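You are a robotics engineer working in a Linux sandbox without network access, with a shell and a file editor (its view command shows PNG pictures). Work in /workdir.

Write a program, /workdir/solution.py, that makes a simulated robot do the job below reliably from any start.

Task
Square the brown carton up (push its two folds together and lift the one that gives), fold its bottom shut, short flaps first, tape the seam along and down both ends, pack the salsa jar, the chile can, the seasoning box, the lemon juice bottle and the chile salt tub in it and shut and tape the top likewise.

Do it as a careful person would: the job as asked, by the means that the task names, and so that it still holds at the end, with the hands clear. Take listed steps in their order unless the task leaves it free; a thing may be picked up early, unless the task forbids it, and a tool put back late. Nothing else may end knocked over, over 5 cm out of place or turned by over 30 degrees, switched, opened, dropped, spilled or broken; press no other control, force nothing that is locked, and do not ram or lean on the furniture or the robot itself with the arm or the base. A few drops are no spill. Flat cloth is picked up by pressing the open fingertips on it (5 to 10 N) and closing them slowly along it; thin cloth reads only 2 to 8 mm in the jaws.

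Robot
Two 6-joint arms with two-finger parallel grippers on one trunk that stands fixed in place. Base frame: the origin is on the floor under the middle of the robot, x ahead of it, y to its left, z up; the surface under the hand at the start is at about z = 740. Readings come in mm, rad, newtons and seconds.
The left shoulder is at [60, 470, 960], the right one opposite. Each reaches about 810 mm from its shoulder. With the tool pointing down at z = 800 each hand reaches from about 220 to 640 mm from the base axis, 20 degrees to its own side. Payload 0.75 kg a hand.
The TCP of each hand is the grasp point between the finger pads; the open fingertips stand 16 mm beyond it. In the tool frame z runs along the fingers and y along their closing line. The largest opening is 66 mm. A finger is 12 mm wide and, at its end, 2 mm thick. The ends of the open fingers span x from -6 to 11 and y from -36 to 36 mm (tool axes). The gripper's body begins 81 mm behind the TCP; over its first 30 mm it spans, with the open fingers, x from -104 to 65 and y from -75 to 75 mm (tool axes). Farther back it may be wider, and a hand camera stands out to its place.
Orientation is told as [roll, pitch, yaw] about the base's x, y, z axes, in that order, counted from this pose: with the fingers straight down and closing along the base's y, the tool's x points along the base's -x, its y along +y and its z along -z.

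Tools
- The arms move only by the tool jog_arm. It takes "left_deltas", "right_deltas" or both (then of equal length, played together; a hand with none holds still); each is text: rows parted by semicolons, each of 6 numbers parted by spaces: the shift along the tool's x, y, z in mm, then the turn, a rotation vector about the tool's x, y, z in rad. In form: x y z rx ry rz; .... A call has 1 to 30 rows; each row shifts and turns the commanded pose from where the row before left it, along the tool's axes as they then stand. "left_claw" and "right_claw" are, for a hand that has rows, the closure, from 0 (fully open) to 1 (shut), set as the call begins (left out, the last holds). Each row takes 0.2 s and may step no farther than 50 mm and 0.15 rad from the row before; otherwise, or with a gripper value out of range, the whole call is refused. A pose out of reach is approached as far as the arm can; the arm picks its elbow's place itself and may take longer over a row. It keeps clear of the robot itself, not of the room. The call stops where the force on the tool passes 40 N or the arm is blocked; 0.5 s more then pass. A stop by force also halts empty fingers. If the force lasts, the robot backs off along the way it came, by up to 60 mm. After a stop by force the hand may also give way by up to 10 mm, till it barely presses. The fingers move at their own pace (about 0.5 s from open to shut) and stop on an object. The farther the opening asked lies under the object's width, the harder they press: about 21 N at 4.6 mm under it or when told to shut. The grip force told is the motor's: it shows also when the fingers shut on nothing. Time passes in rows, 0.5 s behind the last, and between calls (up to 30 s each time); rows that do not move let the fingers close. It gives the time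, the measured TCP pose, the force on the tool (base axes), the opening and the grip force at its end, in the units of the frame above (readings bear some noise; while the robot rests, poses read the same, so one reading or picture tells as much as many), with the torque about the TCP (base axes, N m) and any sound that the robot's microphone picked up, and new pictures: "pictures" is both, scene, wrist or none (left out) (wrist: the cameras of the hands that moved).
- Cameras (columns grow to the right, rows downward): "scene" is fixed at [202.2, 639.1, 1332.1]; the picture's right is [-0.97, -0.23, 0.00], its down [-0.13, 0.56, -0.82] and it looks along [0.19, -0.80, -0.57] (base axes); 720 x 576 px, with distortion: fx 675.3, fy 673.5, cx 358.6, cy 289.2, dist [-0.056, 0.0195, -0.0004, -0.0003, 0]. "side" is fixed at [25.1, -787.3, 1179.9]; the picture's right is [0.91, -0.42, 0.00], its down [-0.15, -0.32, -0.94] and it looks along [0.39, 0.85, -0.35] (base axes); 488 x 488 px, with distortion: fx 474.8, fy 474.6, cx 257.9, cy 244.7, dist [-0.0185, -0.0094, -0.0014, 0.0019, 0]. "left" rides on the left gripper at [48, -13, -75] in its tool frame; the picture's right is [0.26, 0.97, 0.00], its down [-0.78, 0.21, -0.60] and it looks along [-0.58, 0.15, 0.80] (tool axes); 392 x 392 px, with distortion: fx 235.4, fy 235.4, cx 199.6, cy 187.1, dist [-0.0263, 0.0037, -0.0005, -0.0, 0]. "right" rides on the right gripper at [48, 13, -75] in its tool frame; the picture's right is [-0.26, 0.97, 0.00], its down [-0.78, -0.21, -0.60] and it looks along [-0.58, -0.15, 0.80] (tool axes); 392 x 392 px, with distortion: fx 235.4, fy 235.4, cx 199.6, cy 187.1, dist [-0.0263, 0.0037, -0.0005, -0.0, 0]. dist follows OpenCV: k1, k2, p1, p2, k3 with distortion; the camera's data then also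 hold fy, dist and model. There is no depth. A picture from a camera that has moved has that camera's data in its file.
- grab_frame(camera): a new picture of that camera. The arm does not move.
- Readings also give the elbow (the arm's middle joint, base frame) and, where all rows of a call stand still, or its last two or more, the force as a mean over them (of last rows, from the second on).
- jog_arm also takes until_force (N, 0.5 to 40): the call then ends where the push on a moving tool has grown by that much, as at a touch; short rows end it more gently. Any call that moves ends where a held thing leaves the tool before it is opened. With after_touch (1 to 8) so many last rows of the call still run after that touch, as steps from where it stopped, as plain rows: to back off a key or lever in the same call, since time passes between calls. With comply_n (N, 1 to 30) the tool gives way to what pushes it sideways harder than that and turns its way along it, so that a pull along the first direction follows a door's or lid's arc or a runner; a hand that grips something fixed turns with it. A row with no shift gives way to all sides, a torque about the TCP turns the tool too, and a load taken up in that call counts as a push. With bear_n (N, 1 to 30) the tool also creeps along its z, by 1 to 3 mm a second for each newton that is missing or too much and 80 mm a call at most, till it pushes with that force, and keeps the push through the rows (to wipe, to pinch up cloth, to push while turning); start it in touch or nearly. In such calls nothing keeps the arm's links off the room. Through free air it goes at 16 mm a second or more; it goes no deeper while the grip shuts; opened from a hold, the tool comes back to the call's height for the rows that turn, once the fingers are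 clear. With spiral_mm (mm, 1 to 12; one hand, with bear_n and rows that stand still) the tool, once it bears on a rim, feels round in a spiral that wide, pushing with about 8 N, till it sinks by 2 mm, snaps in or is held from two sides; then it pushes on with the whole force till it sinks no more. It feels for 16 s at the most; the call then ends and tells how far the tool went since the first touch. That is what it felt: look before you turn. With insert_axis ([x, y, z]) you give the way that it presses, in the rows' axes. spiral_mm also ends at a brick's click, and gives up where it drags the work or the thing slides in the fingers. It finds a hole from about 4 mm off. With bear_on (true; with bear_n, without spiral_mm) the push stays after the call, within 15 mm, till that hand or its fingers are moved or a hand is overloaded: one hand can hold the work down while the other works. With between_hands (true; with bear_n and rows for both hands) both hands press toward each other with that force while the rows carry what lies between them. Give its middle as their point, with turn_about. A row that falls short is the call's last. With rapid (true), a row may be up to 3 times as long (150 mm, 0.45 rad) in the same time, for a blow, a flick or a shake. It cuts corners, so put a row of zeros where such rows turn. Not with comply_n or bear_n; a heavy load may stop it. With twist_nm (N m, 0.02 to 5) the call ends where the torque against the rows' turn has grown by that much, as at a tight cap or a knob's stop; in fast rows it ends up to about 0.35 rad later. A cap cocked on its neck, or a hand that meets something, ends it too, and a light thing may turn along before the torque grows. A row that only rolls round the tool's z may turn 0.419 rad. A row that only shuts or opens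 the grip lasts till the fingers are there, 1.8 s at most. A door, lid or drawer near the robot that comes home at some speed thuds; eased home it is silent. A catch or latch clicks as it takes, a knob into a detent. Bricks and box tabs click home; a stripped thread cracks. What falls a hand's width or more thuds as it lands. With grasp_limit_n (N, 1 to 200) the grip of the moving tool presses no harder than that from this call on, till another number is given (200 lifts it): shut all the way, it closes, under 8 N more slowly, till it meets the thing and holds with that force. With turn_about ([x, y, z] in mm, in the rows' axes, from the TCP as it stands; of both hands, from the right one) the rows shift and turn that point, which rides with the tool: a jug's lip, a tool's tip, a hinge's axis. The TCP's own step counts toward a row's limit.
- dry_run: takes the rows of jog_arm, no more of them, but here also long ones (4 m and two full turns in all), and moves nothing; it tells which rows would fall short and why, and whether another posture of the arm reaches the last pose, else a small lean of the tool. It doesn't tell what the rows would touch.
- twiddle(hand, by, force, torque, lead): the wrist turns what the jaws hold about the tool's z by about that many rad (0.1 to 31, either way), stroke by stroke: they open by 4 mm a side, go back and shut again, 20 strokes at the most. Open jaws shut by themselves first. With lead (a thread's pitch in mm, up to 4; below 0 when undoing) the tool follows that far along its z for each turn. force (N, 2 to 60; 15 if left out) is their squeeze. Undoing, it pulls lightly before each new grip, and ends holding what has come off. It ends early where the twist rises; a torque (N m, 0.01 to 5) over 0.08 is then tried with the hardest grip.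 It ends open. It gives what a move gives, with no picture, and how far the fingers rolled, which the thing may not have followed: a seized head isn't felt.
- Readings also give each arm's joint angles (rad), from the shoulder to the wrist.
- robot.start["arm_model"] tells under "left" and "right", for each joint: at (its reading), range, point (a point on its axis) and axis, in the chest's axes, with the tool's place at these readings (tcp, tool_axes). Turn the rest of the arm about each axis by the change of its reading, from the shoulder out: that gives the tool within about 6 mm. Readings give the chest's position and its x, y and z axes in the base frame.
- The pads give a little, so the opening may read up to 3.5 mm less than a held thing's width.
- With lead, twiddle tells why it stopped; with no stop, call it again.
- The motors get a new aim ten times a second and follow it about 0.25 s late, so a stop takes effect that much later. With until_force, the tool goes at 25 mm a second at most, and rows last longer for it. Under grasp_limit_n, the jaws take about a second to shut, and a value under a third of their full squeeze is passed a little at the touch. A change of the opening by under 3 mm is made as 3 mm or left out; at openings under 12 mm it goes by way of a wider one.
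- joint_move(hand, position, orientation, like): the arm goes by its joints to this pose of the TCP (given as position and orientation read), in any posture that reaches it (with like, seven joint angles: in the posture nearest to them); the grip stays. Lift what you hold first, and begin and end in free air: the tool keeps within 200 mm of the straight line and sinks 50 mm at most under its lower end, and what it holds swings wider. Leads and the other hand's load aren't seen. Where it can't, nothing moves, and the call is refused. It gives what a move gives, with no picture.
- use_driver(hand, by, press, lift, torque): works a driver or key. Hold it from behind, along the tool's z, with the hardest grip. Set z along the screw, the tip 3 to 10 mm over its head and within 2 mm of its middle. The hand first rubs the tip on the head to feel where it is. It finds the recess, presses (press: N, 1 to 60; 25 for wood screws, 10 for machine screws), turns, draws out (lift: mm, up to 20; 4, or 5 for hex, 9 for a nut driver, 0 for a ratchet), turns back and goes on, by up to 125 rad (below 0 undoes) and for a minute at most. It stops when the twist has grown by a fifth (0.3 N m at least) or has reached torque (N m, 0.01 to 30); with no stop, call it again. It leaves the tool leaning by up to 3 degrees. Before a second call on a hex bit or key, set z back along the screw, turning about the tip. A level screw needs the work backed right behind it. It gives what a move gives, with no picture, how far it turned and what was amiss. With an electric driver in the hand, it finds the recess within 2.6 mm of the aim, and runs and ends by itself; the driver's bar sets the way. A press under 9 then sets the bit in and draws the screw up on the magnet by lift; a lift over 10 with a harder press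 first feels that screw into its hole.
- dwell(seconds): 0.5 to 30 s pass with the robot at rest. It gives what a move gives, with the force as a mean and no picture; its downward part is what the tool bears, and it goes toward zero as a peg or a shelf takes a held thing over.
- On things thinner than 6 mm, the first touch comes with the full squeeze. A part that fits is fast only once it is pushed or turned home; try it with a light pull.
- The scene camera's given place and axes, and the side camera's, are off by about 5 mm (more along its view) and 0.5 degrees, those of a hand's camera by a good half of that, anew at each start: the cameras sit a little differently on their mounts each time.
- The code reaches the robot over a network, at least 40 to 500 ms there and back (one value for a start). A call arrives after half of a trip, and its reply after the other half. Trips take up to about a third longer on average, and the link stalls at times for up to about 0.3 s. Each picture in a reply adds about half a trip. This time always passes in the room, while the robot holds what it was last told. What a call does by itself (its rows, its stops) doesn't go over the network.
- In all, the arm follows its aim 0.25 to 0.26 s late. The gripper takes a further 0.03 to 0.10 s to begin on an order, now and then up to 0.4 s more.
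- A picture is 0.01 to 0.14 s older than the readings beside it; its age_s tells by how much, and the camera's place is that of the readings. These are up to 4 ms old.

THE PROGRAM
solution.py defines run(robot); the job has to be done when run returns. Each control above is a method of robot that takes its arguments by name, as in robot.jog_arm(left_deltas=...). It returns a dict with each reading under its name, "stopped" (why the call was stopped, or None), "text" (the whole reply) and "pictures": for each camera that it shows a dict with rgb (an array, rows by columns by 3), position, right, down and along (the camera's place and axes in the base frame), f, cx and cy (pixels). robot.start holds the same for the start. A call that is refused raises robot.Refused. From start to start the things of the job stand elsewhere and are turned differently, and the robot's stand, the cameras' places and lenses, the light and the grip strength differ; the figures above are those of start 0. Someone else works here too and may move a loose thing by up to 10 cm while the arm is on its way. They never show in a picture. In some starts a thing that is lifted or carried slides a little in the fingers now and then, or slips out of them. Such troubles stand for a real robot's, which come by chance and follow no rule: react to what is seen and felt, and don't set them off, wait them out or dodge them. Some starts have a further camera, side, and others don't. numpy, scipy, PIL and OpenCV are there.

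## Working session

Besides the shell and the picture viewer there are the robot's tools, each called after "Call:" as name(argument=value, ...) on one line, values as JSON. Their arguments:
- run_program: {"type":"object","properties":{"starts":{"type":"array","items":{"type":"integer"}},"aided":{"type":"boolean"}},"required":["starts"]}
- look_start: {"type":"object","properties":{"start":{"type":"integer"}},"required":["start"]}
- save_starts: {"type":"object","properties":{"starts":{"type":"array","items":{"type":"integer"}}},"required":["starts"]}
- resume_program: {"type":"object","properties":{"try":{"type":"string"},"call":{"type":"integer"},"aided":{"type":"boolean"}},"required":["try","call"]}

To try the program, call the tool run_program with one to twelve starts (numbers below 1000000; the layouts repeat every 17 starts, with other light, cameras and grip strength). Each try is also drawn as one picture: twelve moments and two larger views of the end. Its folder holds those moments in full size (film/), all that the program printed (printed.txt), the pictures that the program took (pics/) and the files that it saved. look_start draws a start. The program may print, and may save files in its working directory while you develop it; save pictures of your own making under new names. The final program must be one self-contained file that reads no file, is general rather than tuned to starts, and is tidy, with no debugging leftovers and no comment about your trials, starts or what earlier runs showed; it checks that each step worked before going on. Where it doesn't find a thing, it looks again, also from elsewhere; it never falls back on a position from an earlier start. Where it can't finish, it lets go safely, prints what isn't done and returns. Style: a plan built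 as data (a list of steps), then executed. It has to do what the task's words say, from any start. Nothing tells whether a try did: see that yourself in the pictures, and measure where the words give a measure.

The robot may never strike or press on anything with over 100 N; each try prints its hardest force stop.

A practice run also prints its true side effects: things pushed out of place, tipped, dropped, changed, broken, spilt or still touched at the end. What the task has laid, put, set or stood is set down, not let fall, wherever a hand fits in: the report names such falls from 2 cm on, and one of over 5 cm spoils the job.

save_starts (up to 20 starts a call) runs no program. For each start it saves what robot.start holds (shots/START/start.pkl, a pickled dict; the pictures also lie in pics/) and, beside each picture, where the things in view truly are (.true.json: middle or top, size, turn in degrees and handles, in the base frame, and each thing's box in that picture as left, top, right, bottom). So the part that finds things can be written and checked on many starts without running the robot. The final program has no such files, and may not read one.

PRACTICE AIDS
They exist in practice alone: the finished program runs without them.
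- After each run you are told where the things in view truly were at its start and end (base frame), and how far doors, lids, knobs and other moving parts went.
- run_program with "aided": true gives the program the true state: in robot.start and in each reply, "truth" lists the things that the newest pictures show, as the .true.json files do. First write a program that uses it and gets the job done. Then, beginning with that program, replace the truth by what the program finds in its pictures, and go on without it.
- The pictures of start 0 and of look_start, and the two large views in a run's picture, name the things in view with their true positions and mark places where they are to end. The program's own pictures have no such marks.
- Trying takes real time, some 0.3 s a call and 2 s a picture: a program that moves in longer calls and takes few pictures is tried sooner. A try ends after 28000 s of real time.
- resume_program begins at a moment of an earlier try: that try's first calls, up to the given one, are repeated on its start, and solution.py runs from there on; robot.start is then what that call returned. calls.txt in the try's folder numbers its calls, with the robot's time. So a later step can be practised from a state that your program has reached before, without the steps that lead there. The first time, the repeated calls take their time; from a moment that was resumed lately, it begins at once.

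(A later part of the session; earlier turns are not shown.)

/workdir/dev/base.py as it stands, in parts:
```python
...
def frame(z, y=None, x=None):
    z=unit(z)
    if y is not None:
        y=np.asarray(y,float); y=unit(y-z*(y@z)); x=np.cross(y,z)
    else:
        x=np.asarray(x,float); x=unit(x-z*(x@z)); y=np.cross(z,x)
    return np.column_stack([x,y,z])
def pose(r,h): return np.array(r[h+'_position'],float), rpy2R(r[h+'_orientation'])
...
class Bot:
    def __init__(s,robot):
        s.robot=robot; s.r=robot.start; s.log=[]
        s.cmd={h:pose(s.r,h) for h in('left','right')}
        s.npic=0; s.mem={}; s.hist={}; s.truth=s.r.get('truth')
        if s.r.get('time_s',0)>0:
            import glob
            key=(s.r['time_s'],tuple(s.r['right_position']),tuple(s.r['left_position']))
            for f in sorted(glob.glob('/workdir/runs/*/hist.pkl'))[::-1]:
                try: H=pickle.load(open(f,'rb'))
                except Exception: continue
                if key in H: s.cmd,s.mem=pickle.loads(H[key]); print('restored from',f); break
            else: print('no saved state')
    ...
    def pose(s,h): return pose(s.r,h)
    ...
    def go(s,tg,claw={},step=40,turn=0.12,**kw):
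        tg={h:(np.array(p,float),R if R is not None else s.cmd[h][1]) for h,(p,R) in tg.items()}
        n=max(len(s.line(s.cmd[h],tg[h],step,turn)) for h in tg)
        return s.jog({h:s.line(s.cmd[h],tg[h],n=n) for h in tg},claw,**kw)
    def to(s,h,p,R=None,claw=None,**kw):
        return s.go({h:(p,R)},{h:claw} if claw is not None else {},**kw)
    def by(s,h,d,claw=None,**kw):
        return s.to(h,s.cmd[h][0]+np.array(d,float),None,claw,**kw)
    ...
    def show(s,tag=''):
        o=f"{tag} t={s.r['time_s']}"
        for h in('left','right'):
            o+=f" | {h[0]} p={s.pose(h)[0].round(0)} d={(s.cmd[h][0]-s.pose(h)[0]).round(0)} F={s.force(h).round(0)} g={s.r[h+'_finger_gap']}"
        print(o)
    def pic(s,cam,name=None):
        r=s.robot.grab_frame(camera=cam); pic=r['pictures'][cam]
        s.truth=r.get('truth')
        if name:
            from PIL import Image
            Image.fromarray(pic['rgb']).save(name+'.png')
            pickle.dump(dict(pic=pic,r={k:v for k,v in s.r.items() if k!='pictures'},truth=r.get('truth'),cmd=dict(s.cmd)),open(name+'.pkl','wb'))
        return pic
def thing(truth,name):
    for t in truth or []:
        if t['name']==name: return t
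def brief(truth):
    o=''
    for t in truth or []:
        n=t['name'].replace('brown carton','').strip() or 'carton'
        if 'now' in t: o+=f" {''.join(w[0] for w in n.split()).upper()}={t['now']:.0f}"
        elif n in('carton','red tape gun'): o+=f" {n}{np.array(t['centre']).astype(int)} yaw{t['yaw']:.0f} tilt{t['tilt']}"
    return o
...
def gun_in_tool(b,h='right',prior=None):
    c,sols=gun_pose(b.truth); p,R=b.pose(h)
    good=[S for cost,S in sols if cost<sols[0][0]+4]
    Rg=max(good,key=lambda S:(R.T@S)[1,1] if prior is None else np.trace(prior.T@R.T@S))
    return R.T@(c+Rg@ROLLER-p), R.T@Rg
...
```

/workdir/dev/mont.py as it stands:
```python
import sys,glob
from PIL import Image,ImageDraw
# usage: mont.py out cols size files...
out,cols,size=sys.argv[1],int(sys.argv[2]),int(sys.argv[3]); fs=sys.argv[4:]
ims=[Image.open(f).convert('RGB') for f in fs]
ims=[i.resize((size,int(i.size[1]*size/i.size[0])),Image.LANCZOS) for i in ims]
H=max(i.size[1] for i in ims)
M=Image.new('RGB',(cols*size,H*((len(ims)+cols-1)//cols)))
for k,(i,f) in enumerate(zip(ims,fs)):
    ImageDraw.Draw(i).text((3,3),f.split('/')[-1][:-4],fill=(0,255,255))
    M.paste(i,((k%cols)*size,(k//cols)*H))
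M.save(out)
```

Call:
resume_program(try="004_start7", call=14, aided=true)

```text
start 7: the program ran to its end; ended at 73 s after 45 calls; force stops 0; side effects: kit gun is still touched; picture: runs/005_start7/film.png
truly, at the start (base frame, mm): brown carton middle [315.0, 75.0, 742.0], turned -90.0 degrees; salsa jar middle [417.0, 287.0, 778.0], turned 28.0 degrees; brown carton inside top [268.0, 75.0, 813.0], turned -90.0 degrees; chile can middle [499.0, 32.0, 770.0], turned 83.0 degrees; seasoning box middle [526.0, 219.0, 779.0], turned 67.0 degrees; lemon juice bottle middle [474.0, -83.0, 782.0], turned -48.0 degrees; chile salt tub middle [490.0, -160.0, 781.0], turned -90.0 degrees; brown carton back wall middle [315.0, -65.0, 751.0], turned to 178.0 degrees (shut 90.0, open 0.0); brown carton back top flap middle [404.0, -65.0, 751.0], turned to 0.0 degrees (shut 90.0, open 0.0); brown carton back bottom flap middle [226.0, -65.0, 751.0], turned to 0.0 degrees (shut 90.0, open 0.0); red tape gun middle [356.0, -283.0, 769.0], turned 5.0 degrees; brown carton front top flap middle [404.0, 75.0, 742.0], turned to 0.0 degrees (shut 90.0, open 0.0); brown carton left wall middle [315.0, 110.0, 748.0], turned to 2.0 degrees (shut 90.0, open 0.0); brown carton left top flap middle [400.0, 110.0, 748.0], turned to 0.0 degrees (shut 90.0, open 0.0); brown carton front bottom flap middle [226.0, 75.0, 742.0], turned to 0.0 degrees (shut 90.0, open 0.0); brown carton left bottom flap middle [230.0, 110.0, 748.0], turned to 0.0 degrees (shut 90.0, open 0.0)
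truly, at the end (base frame, mm): brown carton middle [315.0, 75.0, 742.0], turned -90.0 degrees; salsa jar middle [417.0, 287.0, 778.0], turned 28.0 degrees; brown carton inside top [268.0, 75.0, 813.0], turned -90.0 degrees; chile can middle [499.0, 32.0, 770.0], turned 83.0 degrees; seasoning box middle [526.0, 219.0, 779.0], turned 67.0 degrees; lemon juice bottle middle [474.0, -83.0, 782.0], turned -48.0 degrees; chile salt tub middle [490.0, -160.0, 781.0], turned -90.0 degrees; red tape gun middle [270.0, -23.0, 951.0], turned 3.0 degrees; brown carton left wall middle [315.0, 110.0, 748.0], turned to 2.0 degrees (shut 90.0, open 0.0); brown carton left top flap middle [400.0, 110.0, 748.0], turned to 0.0 degrees (shut 90.0, open 0.0); brown carton front top flap middle [404.0, 75.0, 742.0], turned to 0.0 degrees (shut 90.0, open 0.0); brown carton left bottom flap middle [230.0, 110.0, 748.0], turned to 0.0 degrees (shut 90.0, open 0.0); brown carton front bottom flap middle [226.0, 75.0, 742.0], turned to 0.0 degrees (shut 90.0, open 0.0); brown carton back wall middle [315.0, -65.0, 751.0], turned to 178.0 degrees (shut 90.0, open 0.0); brown carton back bottom flap middle [226.0, -65.0, 751.0], turned to 0.0 degrees (shut 90.0, open 0.0); brown carton back top flap middle [404.0, -65.0, 750.0], turned to 0.5 degrees (shut 90.0, open 0.0)
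truly, parts that move: brown carton back wall turns from 90 (shut) to 0 (open) degrees: 178 at the start, 178 to 178 on the way, 178 at the end; brown carton back top flap turns from 90 (shut) to 0 (open) degrees: 0 at the start, 0 to 0.6 on the way, 0.5 at the end; brown carton back bottom flap turns from 90 (shut) to 0 (open) degrees: 0 at the start, 0 to 0 on the way, 0 at the end; brown carton front top flap turns from 90 (shut) to 0 (open) degrees: 0 at the start, 0 to 0 on the way, 0 at the end; brown carton left wall turns from 90 (shut) to 0 (open) degrees: 2 at the start, 2 to 2 on the way, 2 at the end; brown carton left top flap turns from 90 (shut) to 0 (open) degrees: 0 at the start, 0 to 0 on the way, 0 at the end; brown carton front bottom flap turns from 90 (shut) to 0 (open) degrees: 0 at the start, 0 to 0 on the way, 0 at the end; brown carton left bottom flap turns from 90 (shut) to 0 (open) degrees: 0 at the start, 0 to 0 on the way, 0 at the end
2, -0.03, -0.57],
       [-0.04,  1.  ,  0.01],
       [ 0.57,  0.03, -0.82]]))
[404.  -8. 788.] t=37.1 | l p=[332. 150. 847.] d=[-2.  0. -7.] F=[1. 1. 4.] g=65.9 | r p=[360. -16. 975.] d=[-2. -2. -3.] F=[-0.  2.  1.] g=20.9
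[406.  -8. 783.] t=38.7 | l p=[332. 150. 847.] d=[-2.  0. -7.] F=[1. 1. 3.] g=65.9 | r p=[360. -16. 970.] d=[-2. -1. -3.] F=[0. 0. 2.] g=20.9
[406.  -8. 778.] t=40.3 | l p=[332. 150. 846.] d=[-2.  0. -6.] F=[2. 0. 4.] g=65.9 | r p=[360. -17. 964.] d=[-3. -1. -3.] F=[-1.  1.  2.] g=20.9
[407.  -8. 774.] t=42.1 | l p=[332. 150. 846.] d=[-2. -0. -6.] F=[-0.  1.  3.] g=65.9 | r p=[360. -17. 959.] d=[-2. -0. -3.] F=[1. 0. 2.] g=20.9
[407.  -8. 769.] t=43.8 | l p=[332. 150. 846.] d=[-2. -0. -6.] F=[0. 1. 3.] g=65.9 | r p=[360. -17. 954.] d=[-3. -1. -3.] F=[-0.  1.  2.] g=20.9
[409.  -8. 765.] t=45.5 | l p=[331. 150. 846.] d=[-1. -0. -6.] F=[-0.  1.  4.] g=65.9 | r p=[360. -18. 949.] d=[-3.  0. -3.] F=[0. 1. 1.] g=20.9
[411.  -7. 765.] t=47.3 | l p=[331. 150. 846.] d=[-1. -0. -6.] F=[0. 1. 3.] g=65.9 | r p=[360. -17. 948.] d=[-3. -1. -6.] F=[-0. -1.  4.] g=20.9
[416.  -2. 765.] t=48.9 | l p=[331. 150. 845.] d=[-1. -0. -5.] F=[0. 0. 3.] g=65.9 | r p=[361. -16. 946.] d=[ -4.  -2. -10.] F=[-0. -0.  6.] g=20.9
[414.  -4. 765.] carton[315  75 742] yaw-90 tilt0 red ta t=52.0 | l p=[331. 150. 845.] d=[-1. -0. -5.] F=[0. 1. 3.] g=65.9 | r p=[340. -16. 939.] d=[-8. -2. -3.] F=[ 8.  8. -2.] g=20.9
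[391.  -3. 765.] carton[315  75 742] yaw-90 tilt0 red ta t=55.1 | l p=[331. 150. 845.] d=[-1. -0. -5.] F=[0. 1. 3.] g=65.9 | r p=[316. -17. 937.] d=[-8. -0. -1.] F=[ 8.  7. -3.] g=20.9
[366.  -5. 765.] carton[315  75 742] yaw-90 tilt0 red ta t=58.3 | l p=[331. 150. 845.] d=[-1. -0. -5.] F=[-0.  0.  2.] g=65.9 | r p=[290. -16. 936.] d=[-8. -1.  0.] F=[ 7.  8. -4.] g=20.9
[343.  -6. 765.] carton[315  75 742] yaw-90 tilt0 red ta t=61.3 | l p=[331. 150. 845.] d=[-1. -0. -5.] F=[-0.  0.  2.] g=65.9 | r p=[264. -17. 935.] d=[-7. -0.  2.] F=[ 7.  9. -4.] g=20.9
[323.  -7. 766.] carton[315  75 742] yaw-90 tilt0 red ta t=64.4 | l p=[331. 150. 845.] d=[-1. -0. -5.] F=[-1. -1.  2.] g=65.9 | r p=[240. -17. 933.] d=[-8. -0.  3.] F=[ 6.  9. -4.] g=20.9
[315.  -7. 766.] carton[315  75 742] yaw-90 tilt0 red ta t=67.0 | l p=[331. 150. 844.] d=[-1. -0. -4.] F=[-1.  0.  2.] g=65.9 | r p=[232. -19. 933.] d=[-24.   1.   4.] F=[ 5. 10. -4.] g=20.9
 t=71.7 | l p=[331. 150. 844.] d=[-1. -0. -4.] F=[1. 1. 1.] g=65.9 | r p=[227. -22. 975.] d=[-20.   5.  21.] F=[  2.   3. -14.] g=20.9
```

```bash
cd /workdir/runs/005_start7 && python3 /workdir/dev/mont.py /workdir/pics/a.png 3 480 l0.png l1.png l3.png l7.png l8.png s1.png; head -12 printed.txt
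```

```text
no saved state
(array([-152.79,  -50.4 ,  108.13]), array([[-0.8 , -0.06, -0.59],
       [-0.07,  1.  , -0.01],
       [ 0.59,  0.03, -0.81]]))
 t=33.1 | l p=[333. 150. 848.] d=[-3.  0. -8.] F=[3. 0. 4.] g=65.9 | r p=[355. -19. 985.] d=[-1.  2.  3.] F=[-6. -9. -3.] g=20.9
(array([-159.17,  -51.53,  102.43]), array([[-0.83, -0.02, -0.56],
       [-0.05,  1.  ,  0.04],
       [ 0.56,  0.06, -0.83]]))
(array([-154.14,  -47.83,  106.72]), array([[-0.82, -0.03, -0.57],
       [-0.04,  1.  ,  0.01],
       [ 0.57,  0.03, -0.82]]))
[404.  -8. 788.] t=37.1 | l p=[332. 150. 847.] d=[-2.  0. -7.] F=[1. 1. 4.] g=65.9 | r p=[360. -16. 975.] d=[-2. -2. -3.] F=[-0.  2.  1.] g=20.9
```

View /workdir/pics/a.png

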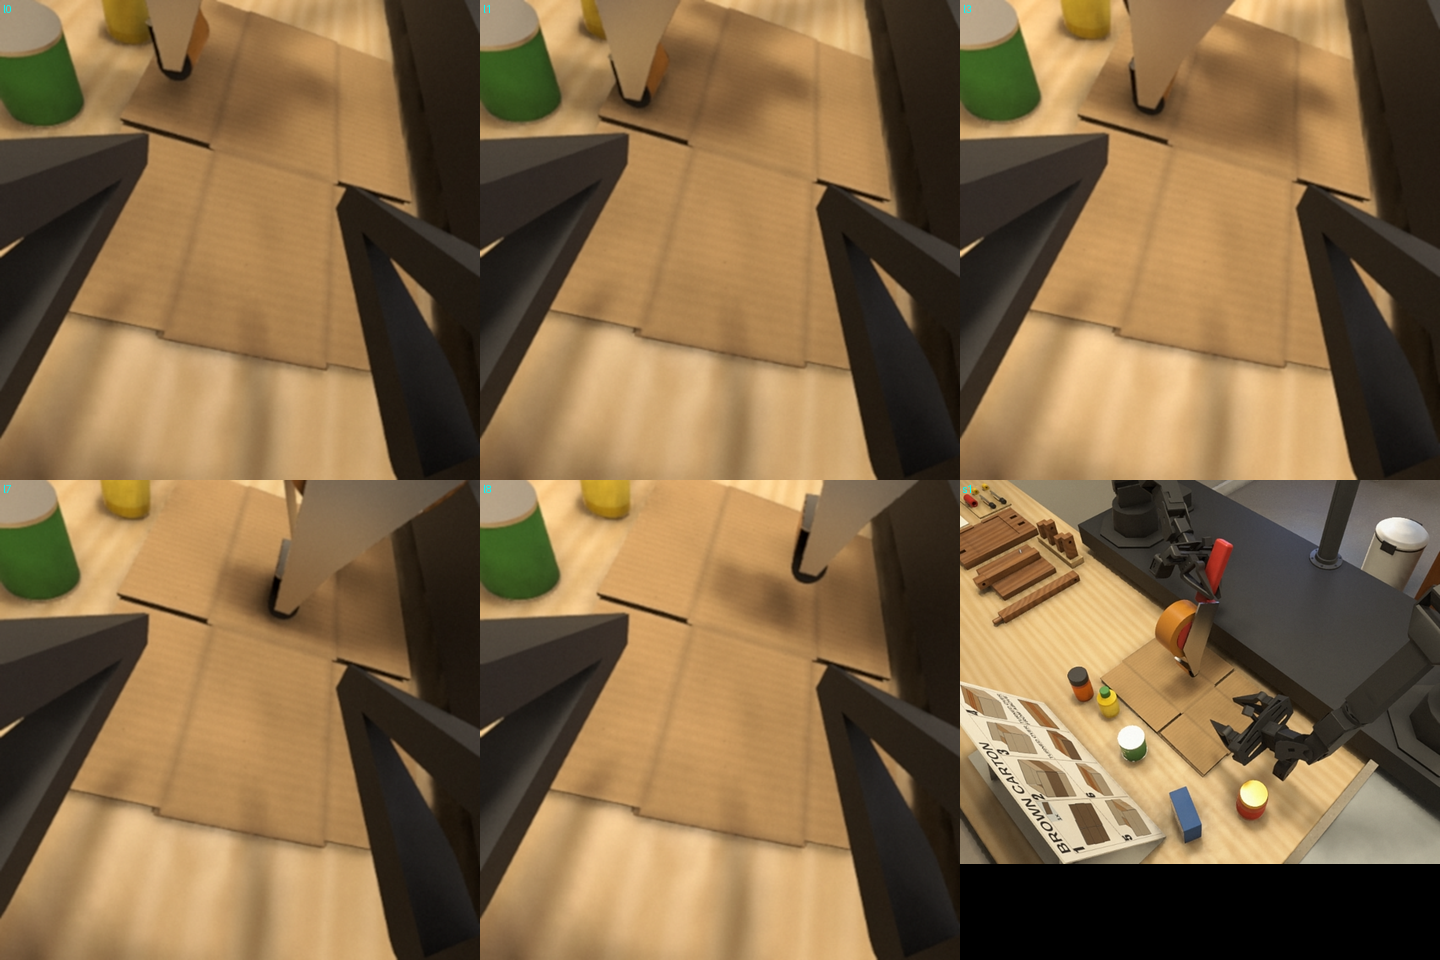

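```bash
cd /workdir && grep -n "43.8\|45.5" runs/005_start7/calls.txt; cat > solution.py <<'EOF'
import sys; sys.path.insert(0,'/workdir/dev')
from base import *
def run(robot):
    b=Bot(robot); h='right'
    def st(n):
        b.pic('scene'); p,R=b.pose(h); G2=gun_in_tool(b); Rg=R@G2[1]; dn=Rg.T@[0,0,-1]
        b.show(f"{n} {(p+R@G2[0]).round(0)} n={np.degrees(np.arctan2(dn[1],dn[0])):.0f} lean={np.degrees(np.arcsin(dn[2])):.0f}"); b.pic('left',n)
    for k in range(3):
        b.by(h,(0,0,-10),step=5); st(f'a{k}')
    for k in range(4):
        b.by(h,(-25,0,-2),step=5); st(f'b{k}')
    b.by(h,(0,0,70),step=5); st('c'); b.pic('scene','s1')
EOF
sed -n 28,34p runs/005_start7/calls.txt
```

```text
30:30 43.8 s jog_arm
32:32 45.5 s jog_arm
45:45 58.3 s jog_arm
28 42.1 s jog_arm
29 42.5 s grab_frame
30 43.8 s jog_arm
31 44.2 s grab_frame
32 45.5 s jog_arm
33 45.8 s grab_frame
34 47.3 s jog_arm
```

Call:
resume_program(try="005_start7", call=32, aided=true)

```text
start 7: the program ran to its end; ended at 72 s after 25 calls; force stops 0; side effects: kit gun is still touched; picture: runs/006_start7/film.png
truly, at the start (base frame, mm): brown carton middle [315.0, 75.0, 742.0], turned -90.0 degrees; salsa jar middle [417.0, 287.0, 778.0], turned 28.0 degrees; brown carton inside top [268.0, 75.0, 813.0], turned -90.0 degrees; chile can middle [499.0, 32.0, 770.0], turned 83.0 degrees; seasoning box middle [526.0, 219.0, 779.0], turned 67.0 degrees; lemon juice bottle middle [474.0, -83.0, 782.0], turned -48.0 degrees; chile salt tub middle [490.0, -160.0, 781.0], turned -90.0 degrees; brown carton back wall middle [315.0, -65.0, 751.0], turned to 178.0 degrees (shut 90.0, open 0.0); brown carton back top flap middle [404.0, -65.0, 751.0], turned to 0.0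 degrees (shut 90.0, open 0.0); brown carton back bottom flap middle [226.0, -65.0, 751.0], turned to 0.0 degrees (shut 90.0, open 0.0); red tape gun middle [356.0, -283.0, 769.0], turned 5.0 degrees; brown carton front top flap middle [404.0, 75.0, 742.0], turned to 0.0 degrees (shut 90.0, open 0.0); brown carton left wall middle [315.0, 110.0, 748.0], turned to 2.0 degrees (shut 90.0, open 0.0); brown carton left top flap middle [400.0, 110.0, 748.0], turned to 0.0 degrees (shut 90.0, open 0.0); brown carton front bottom flap middle [226.0, 75.0, 742.0], turned to 0.0 degrees (shut 90.0, open 0.0); brown carton left bottom flap middle [230.0, 110.0, 748.0], turned to 0.0 degrees (shut 90.0, open 0.0)
truly, at the end (base frame, mm): brown carton middle [315.0, 75.0, 742.0], turned -90.0 degrees; salsa jar middle [417.0, 287.0, 778.0], turned 28.0 degrees; brown carton inside top [268.0, 75.0, 813.0], turned -90.0 degrees; chile can middle [499.0, 32.0, 770.0], turned 83.0 degrees; seasoning box middle [526.0, 219.0, 779.0], turned 67.0 degrees; lemon juice bottle middle [474.0, -83.0, 782.0], turned -48.0 degrees; chile salt tub middle [490.0, -160.0, 781.0], turned -90.0 degrees; red tape gun middle [295.0, -41.0, 940.0], turned -41.0 degrees; brown carton left wall middle [315.0, 110.0, 748.0], turned to 2.0 degrees (shut 90.0, open 0.0); brown carton left top flap middle [400.0, 110.0, 748.0], turned to 0.0 degrees (shut 90.0, open 0.0); brown carton front top flap middle [404.0, 75.0, 742.0], turned to 0.0 degrees (shut 90.0, open 0.0); brown carton left bottom flap middle [230.0, 110.0, 748.0], turned to 0.0 degrees (shut 90.0, open 0.0); brown carton front bottom flap middle [226.0, 75.0, 742.0], turned to 0.0 degrees (shut 90.0, open 0.0); brown carton back bottom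 flap middle [226.0, -65.0, 751.0], turned to 0.0 degrees (shut 90.0, open 0.0); brown carton back wall middle [315.0, -65.0, 751.0], turned to 178.0 degrees (shut 90.0, open 0.0); brown carton back top flap middle [404.0, -65.0, 750.0], turned to 0.4 degrees (shut 90.0, open 0.0)
truly, parts that move: brown carton back wall turns from 90 (shut) to 0 (open) degrees: 178 at the start, 178 to 178 on the way, 178 at the end; brown carton back top flap turns from 90 (shut) to 0 (open) degrees: 0 at the start, 0 to 0.7 on the way, 0.4 at the end; brown carton back bottom flap turns from 90 (shut) to 0 (open) degrees: 0 at the start, 0 to 0 on the way, 0 at the end; brown carton front top flap turns from 90 (shut) to 0 (open) degrees: 0 at the start, 0 to 0 on the way, 0 at the end; brown carton left wall turns from 90 (shut) to 0 (open) degrees: 2 at the start, 2 to 2 on the way, 2 at the end; brown carton left top flap turns from 90 (shut) to 0 (open) degrees: 0 at the start, 0 to 0 on the way, 0 at the end; brown carton front bottom flap turns from 90 (shut) to 0 (open) degrees: 0 at the start, 0 to 0 on the way, 0 at the end; brown carton left bottom flap turns from 90 (shut) to 0 (open) degrees: 0 at the start, 0 to 0 on the way, 0 at the end
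no saved state
a0 [413. -11. 764.] n=-27 lean=3 t=46.7 | l p=[331. 150. 846.] d=[0. 0. 0.] F=[1. 1. 3.] g=65.9 | r p=[360. -15. 948.] d=[-0. -2. -6.] F=[0. 1. 6.] g=19.5
a1 [427. -24. 764.] n=-32 lean=-1 t=49.4 | l p=[331. 150. 846.] d=[0. 0. 0.] F=[0. 1. 3.] g=65.9 | r p=[361. -14. 941.] d=[-1. -3. -9.] F=[-0.  1.  7.] g=19.3
a2 [438. -23. 764.] n=-35 lean=-1 t=51.8 | l p=[331. 150. 845.] d=[ 0. -0.  0.] F=[0. 0. 2.] g=65.9 | r p=[361. -12. 936.] d=[ -1.  -4. -14.] F=[-1.  1. 11.] g=19.5
b0 [430. -26. 764.] n=-37 lean=-1 t=55.0 | l p=[331. 150. 845.] d=[0. 0. 1.] F=[-0.  1.  2.] g=65.9 | r p=[343. -14. 930.] d=[ -8.  -3. -10.] F=[8. 7. 4.] g=19.6
b1 [411. -29. 765.] n=-39 lean=-2 t=58.3 | l p=[331. 150. 845.] d=[0. 0. 1.] F=[ 0. -0.  2.] g=65.9 | r p=[318. -14. 926.] d=[-8. -2. -8.] F=[6. 7. 5.] g=20.0
b2 [389. -34. 764.] n=-40 lean=-3 t=61.5 | l p=[331. 150. 845.] d=[1. 0. 1.] F=[-1.  1.  2.] g=65.9 | r p=[293. -14. 923.] d=[-8. -2. -7.] F=[7. 7. 5.] g=20.3
b3 [347. -77. 766.] n=-37 lean=-17 t=64.9 | l p=[331. 150. 845.] d=[1. 0. 1.] F=[-1.  1.  2.] g=65.9 | r p=[263. -14. 917.] d=[-3. -3. -3.] F=[3. 4. 1.] g=20.3
c [309. -96. 800.] n=-27 lean=-21 t=69.8 | l p=[330. 150. 845.] d=[ 1. -0.  1.] F=[-0.  2.  2.] g=65.9 | r p=[261. -22. 961.] d=[-1.  5. 23.] F=[  4.   2. -12.] g=18.8
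```

```bash
cd /workdir/runs/006_start7 && python3 /workdir/dev/mont.py /workdir/pics/a.png 3 400 a2.png b0.png b1.png b3.png c.png s1.png
```

```text
(no output)
```

View /workdir/pics/a.png

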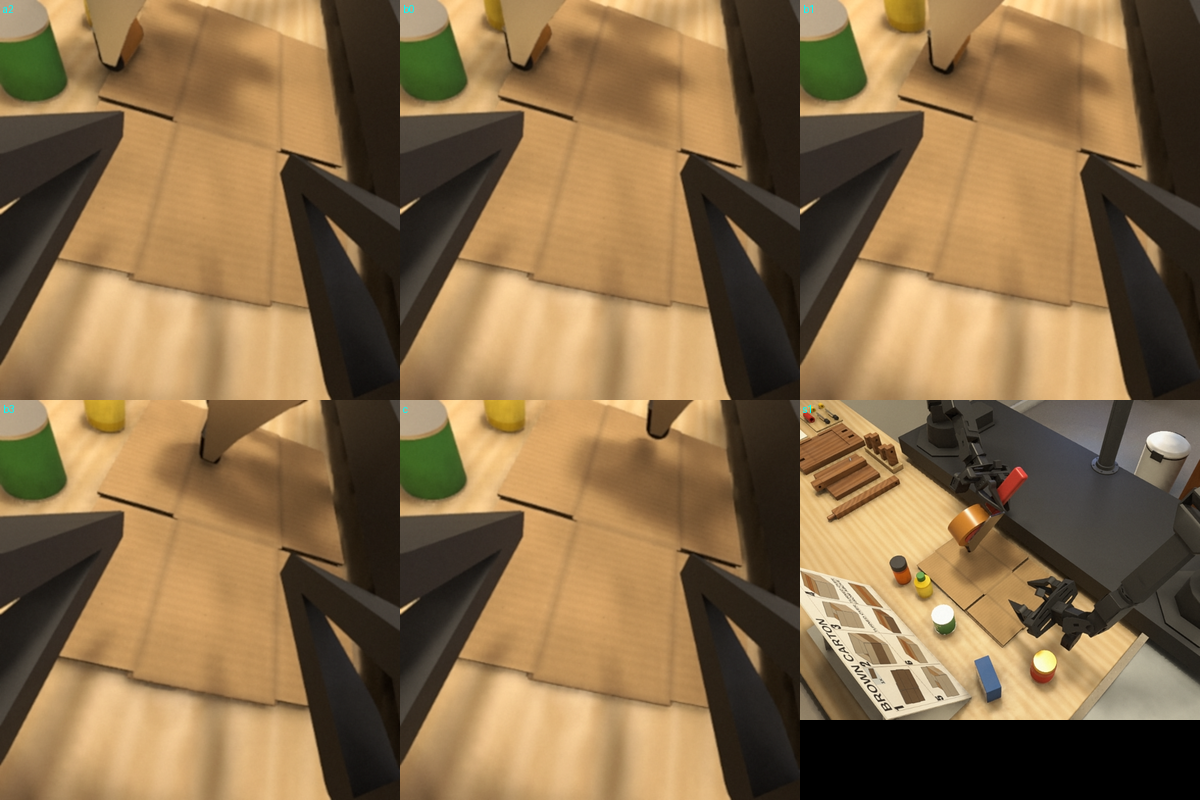

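```bash
cd /workdir && python3 - <<'EOF'
s=open('dev/base.py').read()
s=s.replace("""            key=(s.r['time_s'],tuple(s.r['right_position']),tuple(s.r['left_position']))
            for f in""","""            key=(s.r['time_s'],tuple(s.r['right_position']),tuple(s.r['left_position']))
            near=lambda k: abs(k[0]-key[0])<0.15 and np.abs(np.r_[k[1],k[2]]-np.r_[key[1],key[2]]).max()<1.0
            for f in""")
s=s.replace("""                if key in H: s.cmd,s.mem=pickle.loads(H[key]); print('restored from',f); break""","""                ks=[k for k in H if near(k)]
                if ks: s.cmd,s.mem=pickle.loads(H[ks[0]]); break""")
s+='''
def tipat(tip,R,off=(0,0,16)):
    return np.array(tip,float)-R@np.array(off,float),R
def rad(d): return np.radians(d)
'''
open('dev/base.py','w').write(s)
EOF
cat > solution.py <<'EOF'
import sys; sys.path.insert(0,'/workdir/dev')
from base import *
def run(robot):
    b=Bot(robot)
    def st(n):
        b.pic('scene',n); b.show(n); print('    ',brief(b.truth))
    x=305; yl=180; yr=-172; yp=-30
    RL=frame((0,-1,-1),x=(0,1,-1)); oL=(0,0,16)
    def RR(lean): return frame((0,np.sin(rad(lean)),-np.cos(rad(lean))),x=(-1,0,0))
    oR=(2,-33,16)
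    b.go({'left':tipat((x,yl+20,800),RL,oL),'right':tipat((x,yr-20,800),RR(35),oR)})
    b.go({'left':tipat((x,yl+20,737),RL,oL),'right':tipat((x,yr-20,733),RR(35),oR)},step=10); st('a0')
    b.go({'left':tipat((x,yl-3,737),RL,oL),'right':tipat((x,yr+12,733),RR(35),oR)},step=5); st('a1')
    for k,a in enumerate([10,20,35,50,70,90,110]):
        r=122
        b.to('right',*tipat((x,yp-r*np.cos(rad(a)),740+r*np.sin(rad(a))),RR(35+min(a,40)),oR),step=8); st(f'b{k}')
    b.by('right',(0,-80,0),step=10); st('c0')
    b.by('left',(0,30,30),step=10); st('c1')
    b.r=robot.dwell(seconds=10); st('c2')
EOF
```

```text
(no output)
```

Call:
run_program(starts=[7], aided=true)

```text
start 7: the program ran to its end; ended at 45 s after 25 calls; force stops 2, the hardest at 40 N; side effects: kit carton right is still touched; picture: runs/007_start7/film.png
truly, at the start (base frame, mm): brown carton middle [315.0, 75.0, 742.0], turned -90.0 degrees; salsa jar middle [417.0, 287.0, 778.0], turned 28.0 degrees; brown carton inside top [268.0, 75.0, 813.0], turned -90.0 degrees; chile can middle [499.0, 32.0, 770.0], turned 83.0 degrees; seasoning box middle [526.0, 219.0, 779.0], turned 67.0 degrees; lemon juice bottle middle [474.0, -83.0, 782.0], turned -48.0 degrees; chile salt tub middle [490.0, -160.0, 781.0], turned -90.0 degrees; brown carton back wall middle [315.0, -65.0, 751.0], turned to 178.0 degrees (shut 90.0, open 0.0); brown carton back top flap middle [404.0, -65.0, 751.0], turned to 0.0 degrees (shut 90.0, open 0.0); brown carton back bottom flap middle [226.0, -65.0, 751.0], turned to 0.0 degrees (shut 90.0, open 0.0); red tape gun middle [356.0, -283.0, 769.0], turned 5.0 degrees; brown carton front top flap middle [404.0, 75.0, 742.0], turned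 to 0.0 degrees (shut 90.0, open 0.0); brown carton left wall middle [315.0, 110.0, 748.0], turned to 2.0 degrees (shut 90.0, open 0.0); brown carton left top flap middle [400.0, 110.0, 748.0], turned to 0.0 degrees (shut 90.0, open 0.0); brown carton front bottom flap middle [226.0, 75.0, 742.0], turned to 0.0 degrees (shut 90.0, open 0.0); brown carton left bottom flap middle [230.0, 110.0, 748.0], turned to 0.0 degrees (shut 90.0, open 0.0)
truly, at the end (base frame, mm): brown carton middle [329.0, 76.0, 787.0], turned -85.0 degrees; salsa jar middle [427.0, 292.0, 778.0], turned 25.0 degrees; brown carton inside top [280.0, 103.0, 852.0], turned -85.0 degrees; chile can middle [499.0, 32.0, 770.0], turned 83.0 degrees; seasoning box middle [526.0, 219.0, 779.0], turned 67.0 degrees; lemon juice bottle middle [474.0, -83.0, 782.0], turned -48.0 degrees; chile salt tub middle [490.0, -160.0, 781.0], turned -90.0 degrees; brown carton right wall middle [343.0, -80.0, 865.0], turned to 2.0 degrees (shut 90.0, open 0.0); brown carton back wall middle [340.0, -45.0, 856.0], turned to 178.0 degrees (shut 90.0, open 0.0); brown carton right bottom flap middle [258.0, -87.0, 865.0], turned to -0.0 degrees (shut 90.0, open 0.0); brown carton right top flap middle [427.0, -72.0, 865.0], turned to -0.0 degrees (shut 90.0, open 0.0); brown carton back bottom flap middle [251.0, -53.0, 856.0], turned to 0.0 degrees (shut 90.0, open 0.0); brown carton back top flap middle [428.0, -38.0, 856.0], turned to 0.0 degrees (shut 90.0, open 0.0); brown carton left wall middle [326.0, 111.0, 778.0], turned to 2.0 degrees (shut 90.0, open 0.0); brown carton left top flap middle [411.0, 118.0, 778.0], turned to 0.0 degrees (shut 90.0, open 0.0); brown carton left bottom flap middle [242.0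, 103.0, 778.0], turned to 0.0 degrees (shut 90.0, open 0.0)
truly, parts that move: brown carton back wall turns from 90 (shut) to 0 (open) degrees: 178 at the start, 178 to 178 on the way, 178 at the end; brown carton back top flap turns from 90 (shut) to 0 (open) degrees: 0 at the start, 0 to 0 on the way, 0 at the end; brown carton back bottom flap turns from 90 (shut) to 0 (open) degrees: 0 at the start, 0 to 0 on the way, 0 at the end; brown carton front top flap turns from 90 (shut) to 0 (open) degrees: 0 at the start, 0 to 0 on the way, -0 at the end; brown carton left wall turns from 90 (shut) to 0 (open) degrees: 2 at the start, 2 to 2 on the way, 2 at the end; brown carton left top flap turns from 90 (shut) to 0 (open) degrees: 0 at the start, 0 to 0 on the way, 0 at the end; brown carton front bottom flap turns from 90 (shut) to 0 (open) degrees: 0 at the start, 0 to 0 on the way, -0 at the end; brown carton left bottom flap turns from 90 (shut) to 0 (open) degrees: 0 at the start, 0 to 0 on the way, 0 at the end
1. 2. 2.] g=65.9 | r p=[ 306. -141.  812.] d=[1. 2. 6.] F=[ 6.  6. -9.] g=65.9
      carton[315  85 757] yaw-91 tilt8 LW=2 BW=178 LTF=0 BBF=0 LBF=0 BTF=0 FTF=-0 FBF=-0 red tape gun[ 356 -283  769] yaw5 tilt0
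b2 t=16.4 | l p=[312. 203. 753.] d=[-1. -2.  0.] F=[1. 1. 1.] g=65.9 | r p=[ 308. -133.  849.] d=[-1. -0. -3.] F=[2. 1. 4.] g=65.9
      carton[316  87 768] yaw-90 tilt14 LW=2 BW=178 LTF=0 BBF=0 LBF=0 BTF=0 FTF=-0 FBF=-0 red tape gun[ 356 -283  769] yaw5 tilt0
b3 t=18.8 | l p=[312. 203. 753.] d=[-1. -2.  0.] F=[0. 0. 0.] g=65.9 | r p=[ 307. -119.  865.] d=[0. 4. 4.] F=[-3. -3. -1.] g=65.9
      carton[315  89 775] yaw-91 tilt18 LW=2 BW=178 LTF=0 BBF=0 LBF=0 BTF=0 FTF=-0 FBF=-0 red tape gun[ 356 -283  769] yaw5 tilt0
b4 t=21.6 | l p=[312. 203. 753.] d=[-1. -2.  0.] F=[1. 1. 1.] g=65.9 | r p=[304. -84. 881.] d=[ 3.  5. 10.] F=[-0. -2. -8.] g=65.9
      carton[315  92 784] yaw-91 tilt24 BW=178 LW=2 BBF=0 LTF=0 BTF=0 LBF=0 FTF=-0 FBF=-0 red tape gun[ 356 -283  769] yaw5 tilt0
b5 t=24.3 | l p=[313. 204. 753.] d=[-1. -3.  0.] F=[0. 3. 2.] g=65.9 | r p=[316. -47. 899.] d=[-9. 10. -1.] F=[ -5. -14.   7.] g=65.9
      carton[318  99 795] yaw-89 tilt31 BW=178 LW=2 BBF=0 BTF=0 LTF=0 LBF=0 FTF=-0 FBF=-0 red tape gun[ 356 -283  769] yaw5 tilt0
  STOP stopped in row 6 (right hand): the force on the tool passed its limit at 40 N (the readings are from after the stop); the commanded pose is now the measured one
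b6 t=27.2 | l p=[318. 214. 753.] d=[ -6. -13.  -0.] F=[-1.  3.  5.] g=65.9 | r p=[351. -34. 901.] d=[0. 0. 0.] F=[ 2.  2. -3.] g=65.9
      carton[331 112 797] yaw-84 tilt32 BW=178 LW=2 BBF=0 BTF=0 LTF=0 LBF=0 FTF=-0 FBF=-0 red tape gun[ 356 -283  769] yaw5 tilt0
c0 t=30.4 | l p=[317. 213. 753.] d=[ -5. -12.   0.] F=[-1.  1.  2.] g=65.9 | r p=[ 349. -111.  895.] d=[ 2. -3.  6.] F=[  7.   6. -10.] g=65.9
      carton[330  76 787] yaw-85 tilt26 BW=178 LW=2 BBF=0 BTF=0 LTF=0 LBF=0 FTF=-0 FBF=-0 red tape gun[ 356 -283  769] yaw5 tilt0
c1 t=33.0 | l p=[316. 242. 779.] d=[ -5. -11.   4.] F=[ 7. -3. -9.] g=65.9 | r p=[ 348. -112.  895.] d=[ 2. -3.  6.] F=[ 6.  6. -9.] g=65.9
      carton[330  76 787] yaw-85 tilt26 BW=178 BBF=0 BTF=0 LW=2 LTF=0 LBF=0 FTF=-0 FBF=-0 red tape gun[ 356 -283  769] yaw5 tilt0
c2 t=44.6 | l p=[315. 242. 780.] d=[ -4. -11.   4.] F=[ 4. -2. -8.] g=65.9 | r p=[ 348. -112.  896.] d=[ 3. -2.  5.] F=[ 5.  4. -7.] g=65.9
      carton[329  76 787] yaw-85 tilt26 BW=178 BBF=0 BTF=0 LW=2 LTF=0 LBF=0 FTF=-0 FBF=-0 red tape gun[ 356 -283  769] yaw5 tilt0
```

```bash
cd /workdir/runs/007_start7 && python3 /workdir/dev/mont.py /workdir/pics/a.png 3 560 a1.png b1.png b3.png b5.png b6.png c2.png; head -8 printed.txt
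```

```text
a0 t=6.1 | l p=[306. 209. 753.] d=[-0.  2. -5.] F=[-6.  6. 12.] g=65.7 | r p=[ 308. -171.  771.] d=[-1. -3. -6.] F=[-6. -7. 13.] g=65.8
      carton[315  75 742] yaw-90 tilt0 BW=178 LW=2 BBF=0 LTF=0 LBF=0 red tape gun[ 356 -283  769] yaw5 tilt0 BTF=0 FTF=0 FBF=0
  STOP stopped in row 7 (right hand): the force on the tool passed its limit at 40 N (the readings are from after the stop); the commanded pose is now the measured one
a1 t=8.9 | l p=[312. 201. 753.] d=[0. 0. 0.] F=[ 2. -2. -1.] g=65.9 | r p=[ 315. -162.  771.] d=[0. 0. 0.] F=[ 1.  2. -1.] g=65.9
      carton[315  76 742] yaw-90 tilt0 BW=178 LW=2 LTF=0 BBF=0 BTF=0 LBF=0 red tape gun[ 356 -283  769] yaw5 tilt0 FTF=0 FBF=0
b0 t=11.6 | l p=[312. 203. 753.] d=[-1. -2.  0.] F=[1. 2. 4.] g=65.9 | r p=[ 309. -144.  788.] d=[-2.  6.  8.] F=[ 5.  2. -8.] g=65.9
      carton[316  85 750] yaw-91 tilt4 BW=178 LW=2 LTF=0 BBF=0 LBF=0 BTF=0 FTF=-0 FBF=-0 red tape gun[ 356 -283  769] yaw5 tilt0
b1 t=13.9 | l p=[312. 203. 753.] d=[-1. -2.  0.] F=[1. 2. 2.] g=65.9 | r p=[ 306. -141.  812.] d=[1. 2. 6.] F=[ 6.  6. -9.] g=65.9
```

View /workdir/pics/a.png

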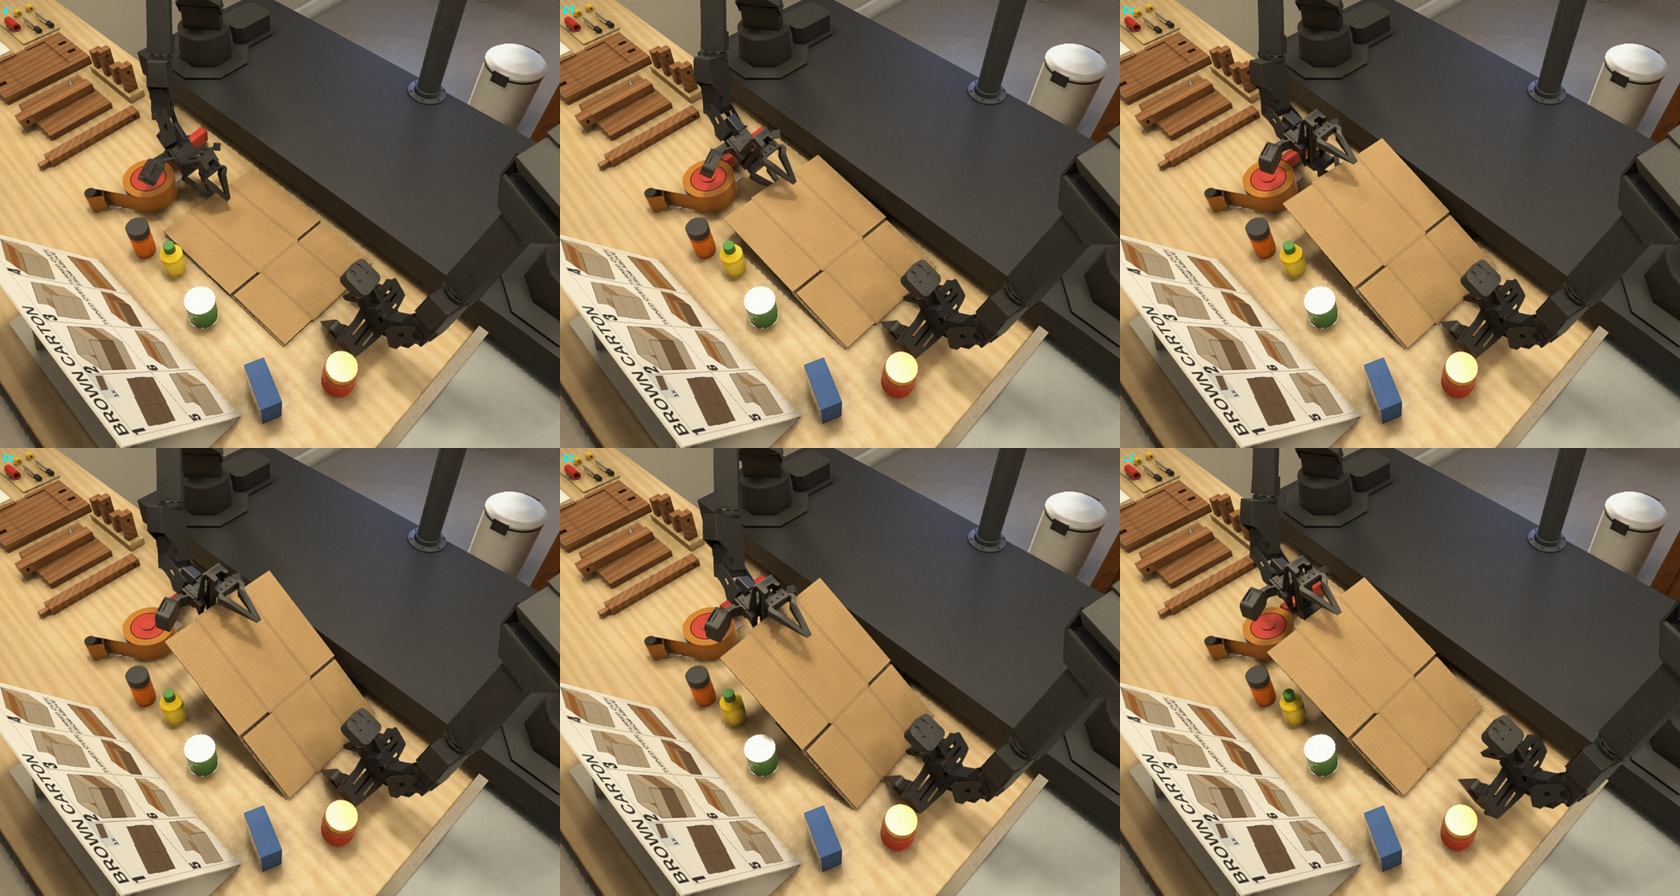

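```bash
cd /workdir && grep "18.8 s" runs/007_start7/calls.txt; cat > solution.py <<'EOF'
import sys; sys.path.insert(0,'/workdir/dev')
from base import *
def run(robot):
    b=Bot(robot)
    def st(n):
        b.pic('scene',n); b.show(n); t=b.truth; c=thing(t,'brown carton'); print('    ',c['centre'],c['tilt'],thing(t,'brown carton left wall')['now'])
    d=np.array([0,np.cos(rad(18)),-np.sin(rad(18))])
    for k in range(14):
        b.by('right',d*(8 if k>1 else 20),step=4); st(f'b{k}')
        if b.r['stopped']: break
EOF
```

```text
12 18.8 s jog_arm
```

Call:
resume_program(try="007_start7", call=12, aided=true)

```text
start 7: the program ran to its end; ended at 39 s after 18 calls; force stops 2, the hardest at 40 N; side effects: kit carton left is still touched; kit carton right is still touched; kit carton back is still touched; kit salsa is still touched; picture: runs/008_start7/film.png
truly, at the start (base frame, mm): brown carton middle [315.0, 75.0, 742.0], turned -90.0 degrees; salsa jar middle [417.0, 287.0, 778.0], turned 28.0 degrees; brown carton inside top [268.0, 75.0, 813.0], turned -90.0 degrees; chile can middle [499.0, 32.0, 770.0], turned 83.0 degrees; seasoning box middle [526.0, 219.0, 779.0], turned 67.0 degrees; lemon juice bottle middle [474.0, -83.0, 782.0], turned -48.0 degrees; chile salt tub middle [490.0, -160.0, 781.0], turned -90.0 degrees; brown carton back wall middle [315.0, -65.0, 751.0], turned to 178.0 degrees (shut 90.0, open 0.0); brown carton back top flap middle [404.0, -65.0, 751.0], turned to 0.0 degrees (shut 90.0, open 0.0); brown carton back bottom flap middle [226.0, -65.0, 751.0], turned to 0.0 degrees (shut 90.0, open 0.0); red tape gun middle [356.0, -283.0, 769.0], turned 5.0 degrees; brown carton front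 top flap middle [404.0, 75.0, 742.0], turned to 0.0 degrees (shut 90.0, open 0.0); brown carton left wall middle [315.0, 110.0, 748.0], turned to 2.0 degrees (shut 90.0, open 0.0); brown carton left top flap middle [400.0, 110.0, 748.0], turned to 0.0 degrees (shut 90.0, open 0.0); brown carton front bottom flap middle [226.0, 75.0, 742.0], turned to 0.0 degrees (shut 90.0, open 0.0); brown carton left bottom flap middle [230.0, 110.0, 748.0], turned to 0.0 degrees (shut 90.0, open 0.0)
truly, at the end (base frame, mm): brown carton middle [331.0, 103.0, 773.0], turned -85.0 degrees; salsa jar middle [426.0, 293.0, 778.0], turned 23.0 degrees; brown carton inside top [282.0, 119.0, 841.0], turned -85.0 degrees; chile can middle [499.0, 32.0, 770.0], turned 83.0 degrees; seasoning box middle [526.0, 219.0, 779.0], turned 67.0 degrees; lemon juice bottle middle [474.0, -83.0, 782.0], turned -48.0 degrees; chile salt tub middle [490.0, -160.0, 781.0], turned -90.0 degrees; brown carton back wall middle [343.0, -28.0, 823.0], turned to 178.0 degrees (shut 90.0, open 0.0); brown carton left wall middle [328.0, 138.0, 768.0], turned to 2.1 degrees (shut 90.0, open 0.0); brown carton back top flap middle [432.0, -19.0, 823.0], turned to 0.0 degrees (shut 90.0, open 0.0); brown carton back bottom flap middle [255.0, -36.0, 823.0], turned to 0.0 degrees (shut 90.0, open 0.0); brown carton left top flap middle [412.0, 146.0, 768.0], turned to 0.0 degrees (shut 90.0, open 0.0); brown carton left bottom flap middle [243.0, 130.0, 768.0], turned to 0.0 degrees (shut 90.0, open 0.0); brown carton front top flap middle [420.0, 111.0, 773.0], turned to -0.0 degrees (shut 90.0, open 0.0); brown carton front bottom flap middle [243.0, 94.0, 773.0], turned to -0.0 degrees (shut 90.0, open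 0.0); red tape gun middle [356.0, -283.0, 769.0], turned 5.0 degrees
truly, parts that move: brown carton back wall turns from 90 (shut) to 0 (open) degrees: 178 at the start, 178 to 178 on the way, 178 at the end; brown carton back top flap turns from 90 (shut) to 0 (open) degrees: 0 at the start, 0 to 0 on the way, 0 at the end; brown carton back bottom flap turns from 90 (shut) to 0 (open) degrees: 0 at the start, 0 to 0 on the way, 0 at the end; brown carton front top flap turns from 90 (shut) to 0 (open) degrees: 0 at the start, 0 to 0 on the way, -0 at the end; brown carton left wall turns from 90 (shut) to 0 (open) degrees: 2 at the start, 2 to 2.1 on the way, 2.1 at the end; brown carton left top flap turns from 90 (shut) to 0 (open) degrees: 0 at the start, 0 to 0 on the way, 0 at the end; brown carton front bottom flap turns from 90 (shut) to 0 (open) degrees: 0 at the start, 0 to 0 on the way, -0 at the end; brown carton left bottom flap turns from 90 (shut) to 0 (open) degrees: 0 at the start, 0 to 0 on the way, 0 at the end
b0 t=20.7 | l p=[312. 203. 753.] d=[-1. -2.  0.] F=[1. 1. 1.] g=65.9 | r p=[ 306. -100.  864.] d=[ 1.  4. -1.] F=[-5. -6.  4.] g=65.9
     [315.0, 89.0, 777.0] 20 2.0
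b1 t=23.4 | l p=[312. 203. 753.] d=[-1. -2.  0.] F=[0. 1. 2.] g=65.9 | r p=[306. -81. 858.] d=[ 0.  4. -1.] F=[-4. -5.  5.] g=65.9
     [315.0, 89.0, 777.0] 20 2.0
b2 t=25.4 | l p=[312. 203. 753.] d=[-1. -2.  0.] F=[1. 1. 2.] g=65.9 | r p=[307. -75. 855.] d=[ 0.  5. -1.] F=[-5. -8.  5.] g=65.9
     [315.0, 90.0, 777.0] 20 2.0
b3 t=27.5 | l p=[313. 204. 753.] d=[-1. -2.  0.] F=[1. 3. 2.] g=65.9 | r p=[315. -73. 854.] d=[-8. 11. -2.] F=[ -6. -13.   8.] g=65.9
     [318.0, 91.0, 777.0] 20 2.0
b4 t=29.5 | l p=[313. 205. 753.] d=[-1. -4.  0.] F=[0. 5. 4.] g=65.9 | r p=[324. -71. 853.] d=[-17.  17.  -3.] F=[ -4. -18.   9.] g=65.9
     [320.0, 92.0, 776.0] 19 2.0
b5 t=31.6 | l p=[313. 207. 753.] d=[-2. -5.  0.] F=[-2.  9.  7.] g=65.9 | r p=[331. -70. 850.] d=[-24.  23.  -3.] F=[ -4. -25.  11.] g=65.9
     [322.0, 94.0, 776.0] 19 2.0
b6 t=33.6 | l p=[314. 209. 753.] d=[-2. -7.  1.] F=[-2. 12.  8.] g=65.9 | r p=[340. -69. 846.] d=[-33.  29.  -1.] F=[ -4. -30.  13.] g=65.9
     [325.0, 97.0, 774.0] 18 2.1
b7 t=35.6 | l p=[315. 212. 753.] d=[ -3. -10.   0.] F=[-3. 15. 10.] g=65.9 | r p=[348. -67. 842.] d=[-41.  36.  -0.] F=[ -4. -35.  13.] g=65.9
     [327.0, 99.0, 774.0] 18 2.1
  STOP stopped in row 2 (right hand): the force on the tool passed its limit at 40 N (the readings are from after the stop); the commanded pose is now the measured one
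b8 t=37.9 | l p=[317. 215. 753.] d=[ -6. -14.  -0.] F=[-2.  3.  5.] g=65.9 | r p=[356. -66. 840.] d=[0. 0. 0.] F=[ 1.  0. -4.] g=65.9
     [331.0, 103.0, 773.0] 17 2.1
```

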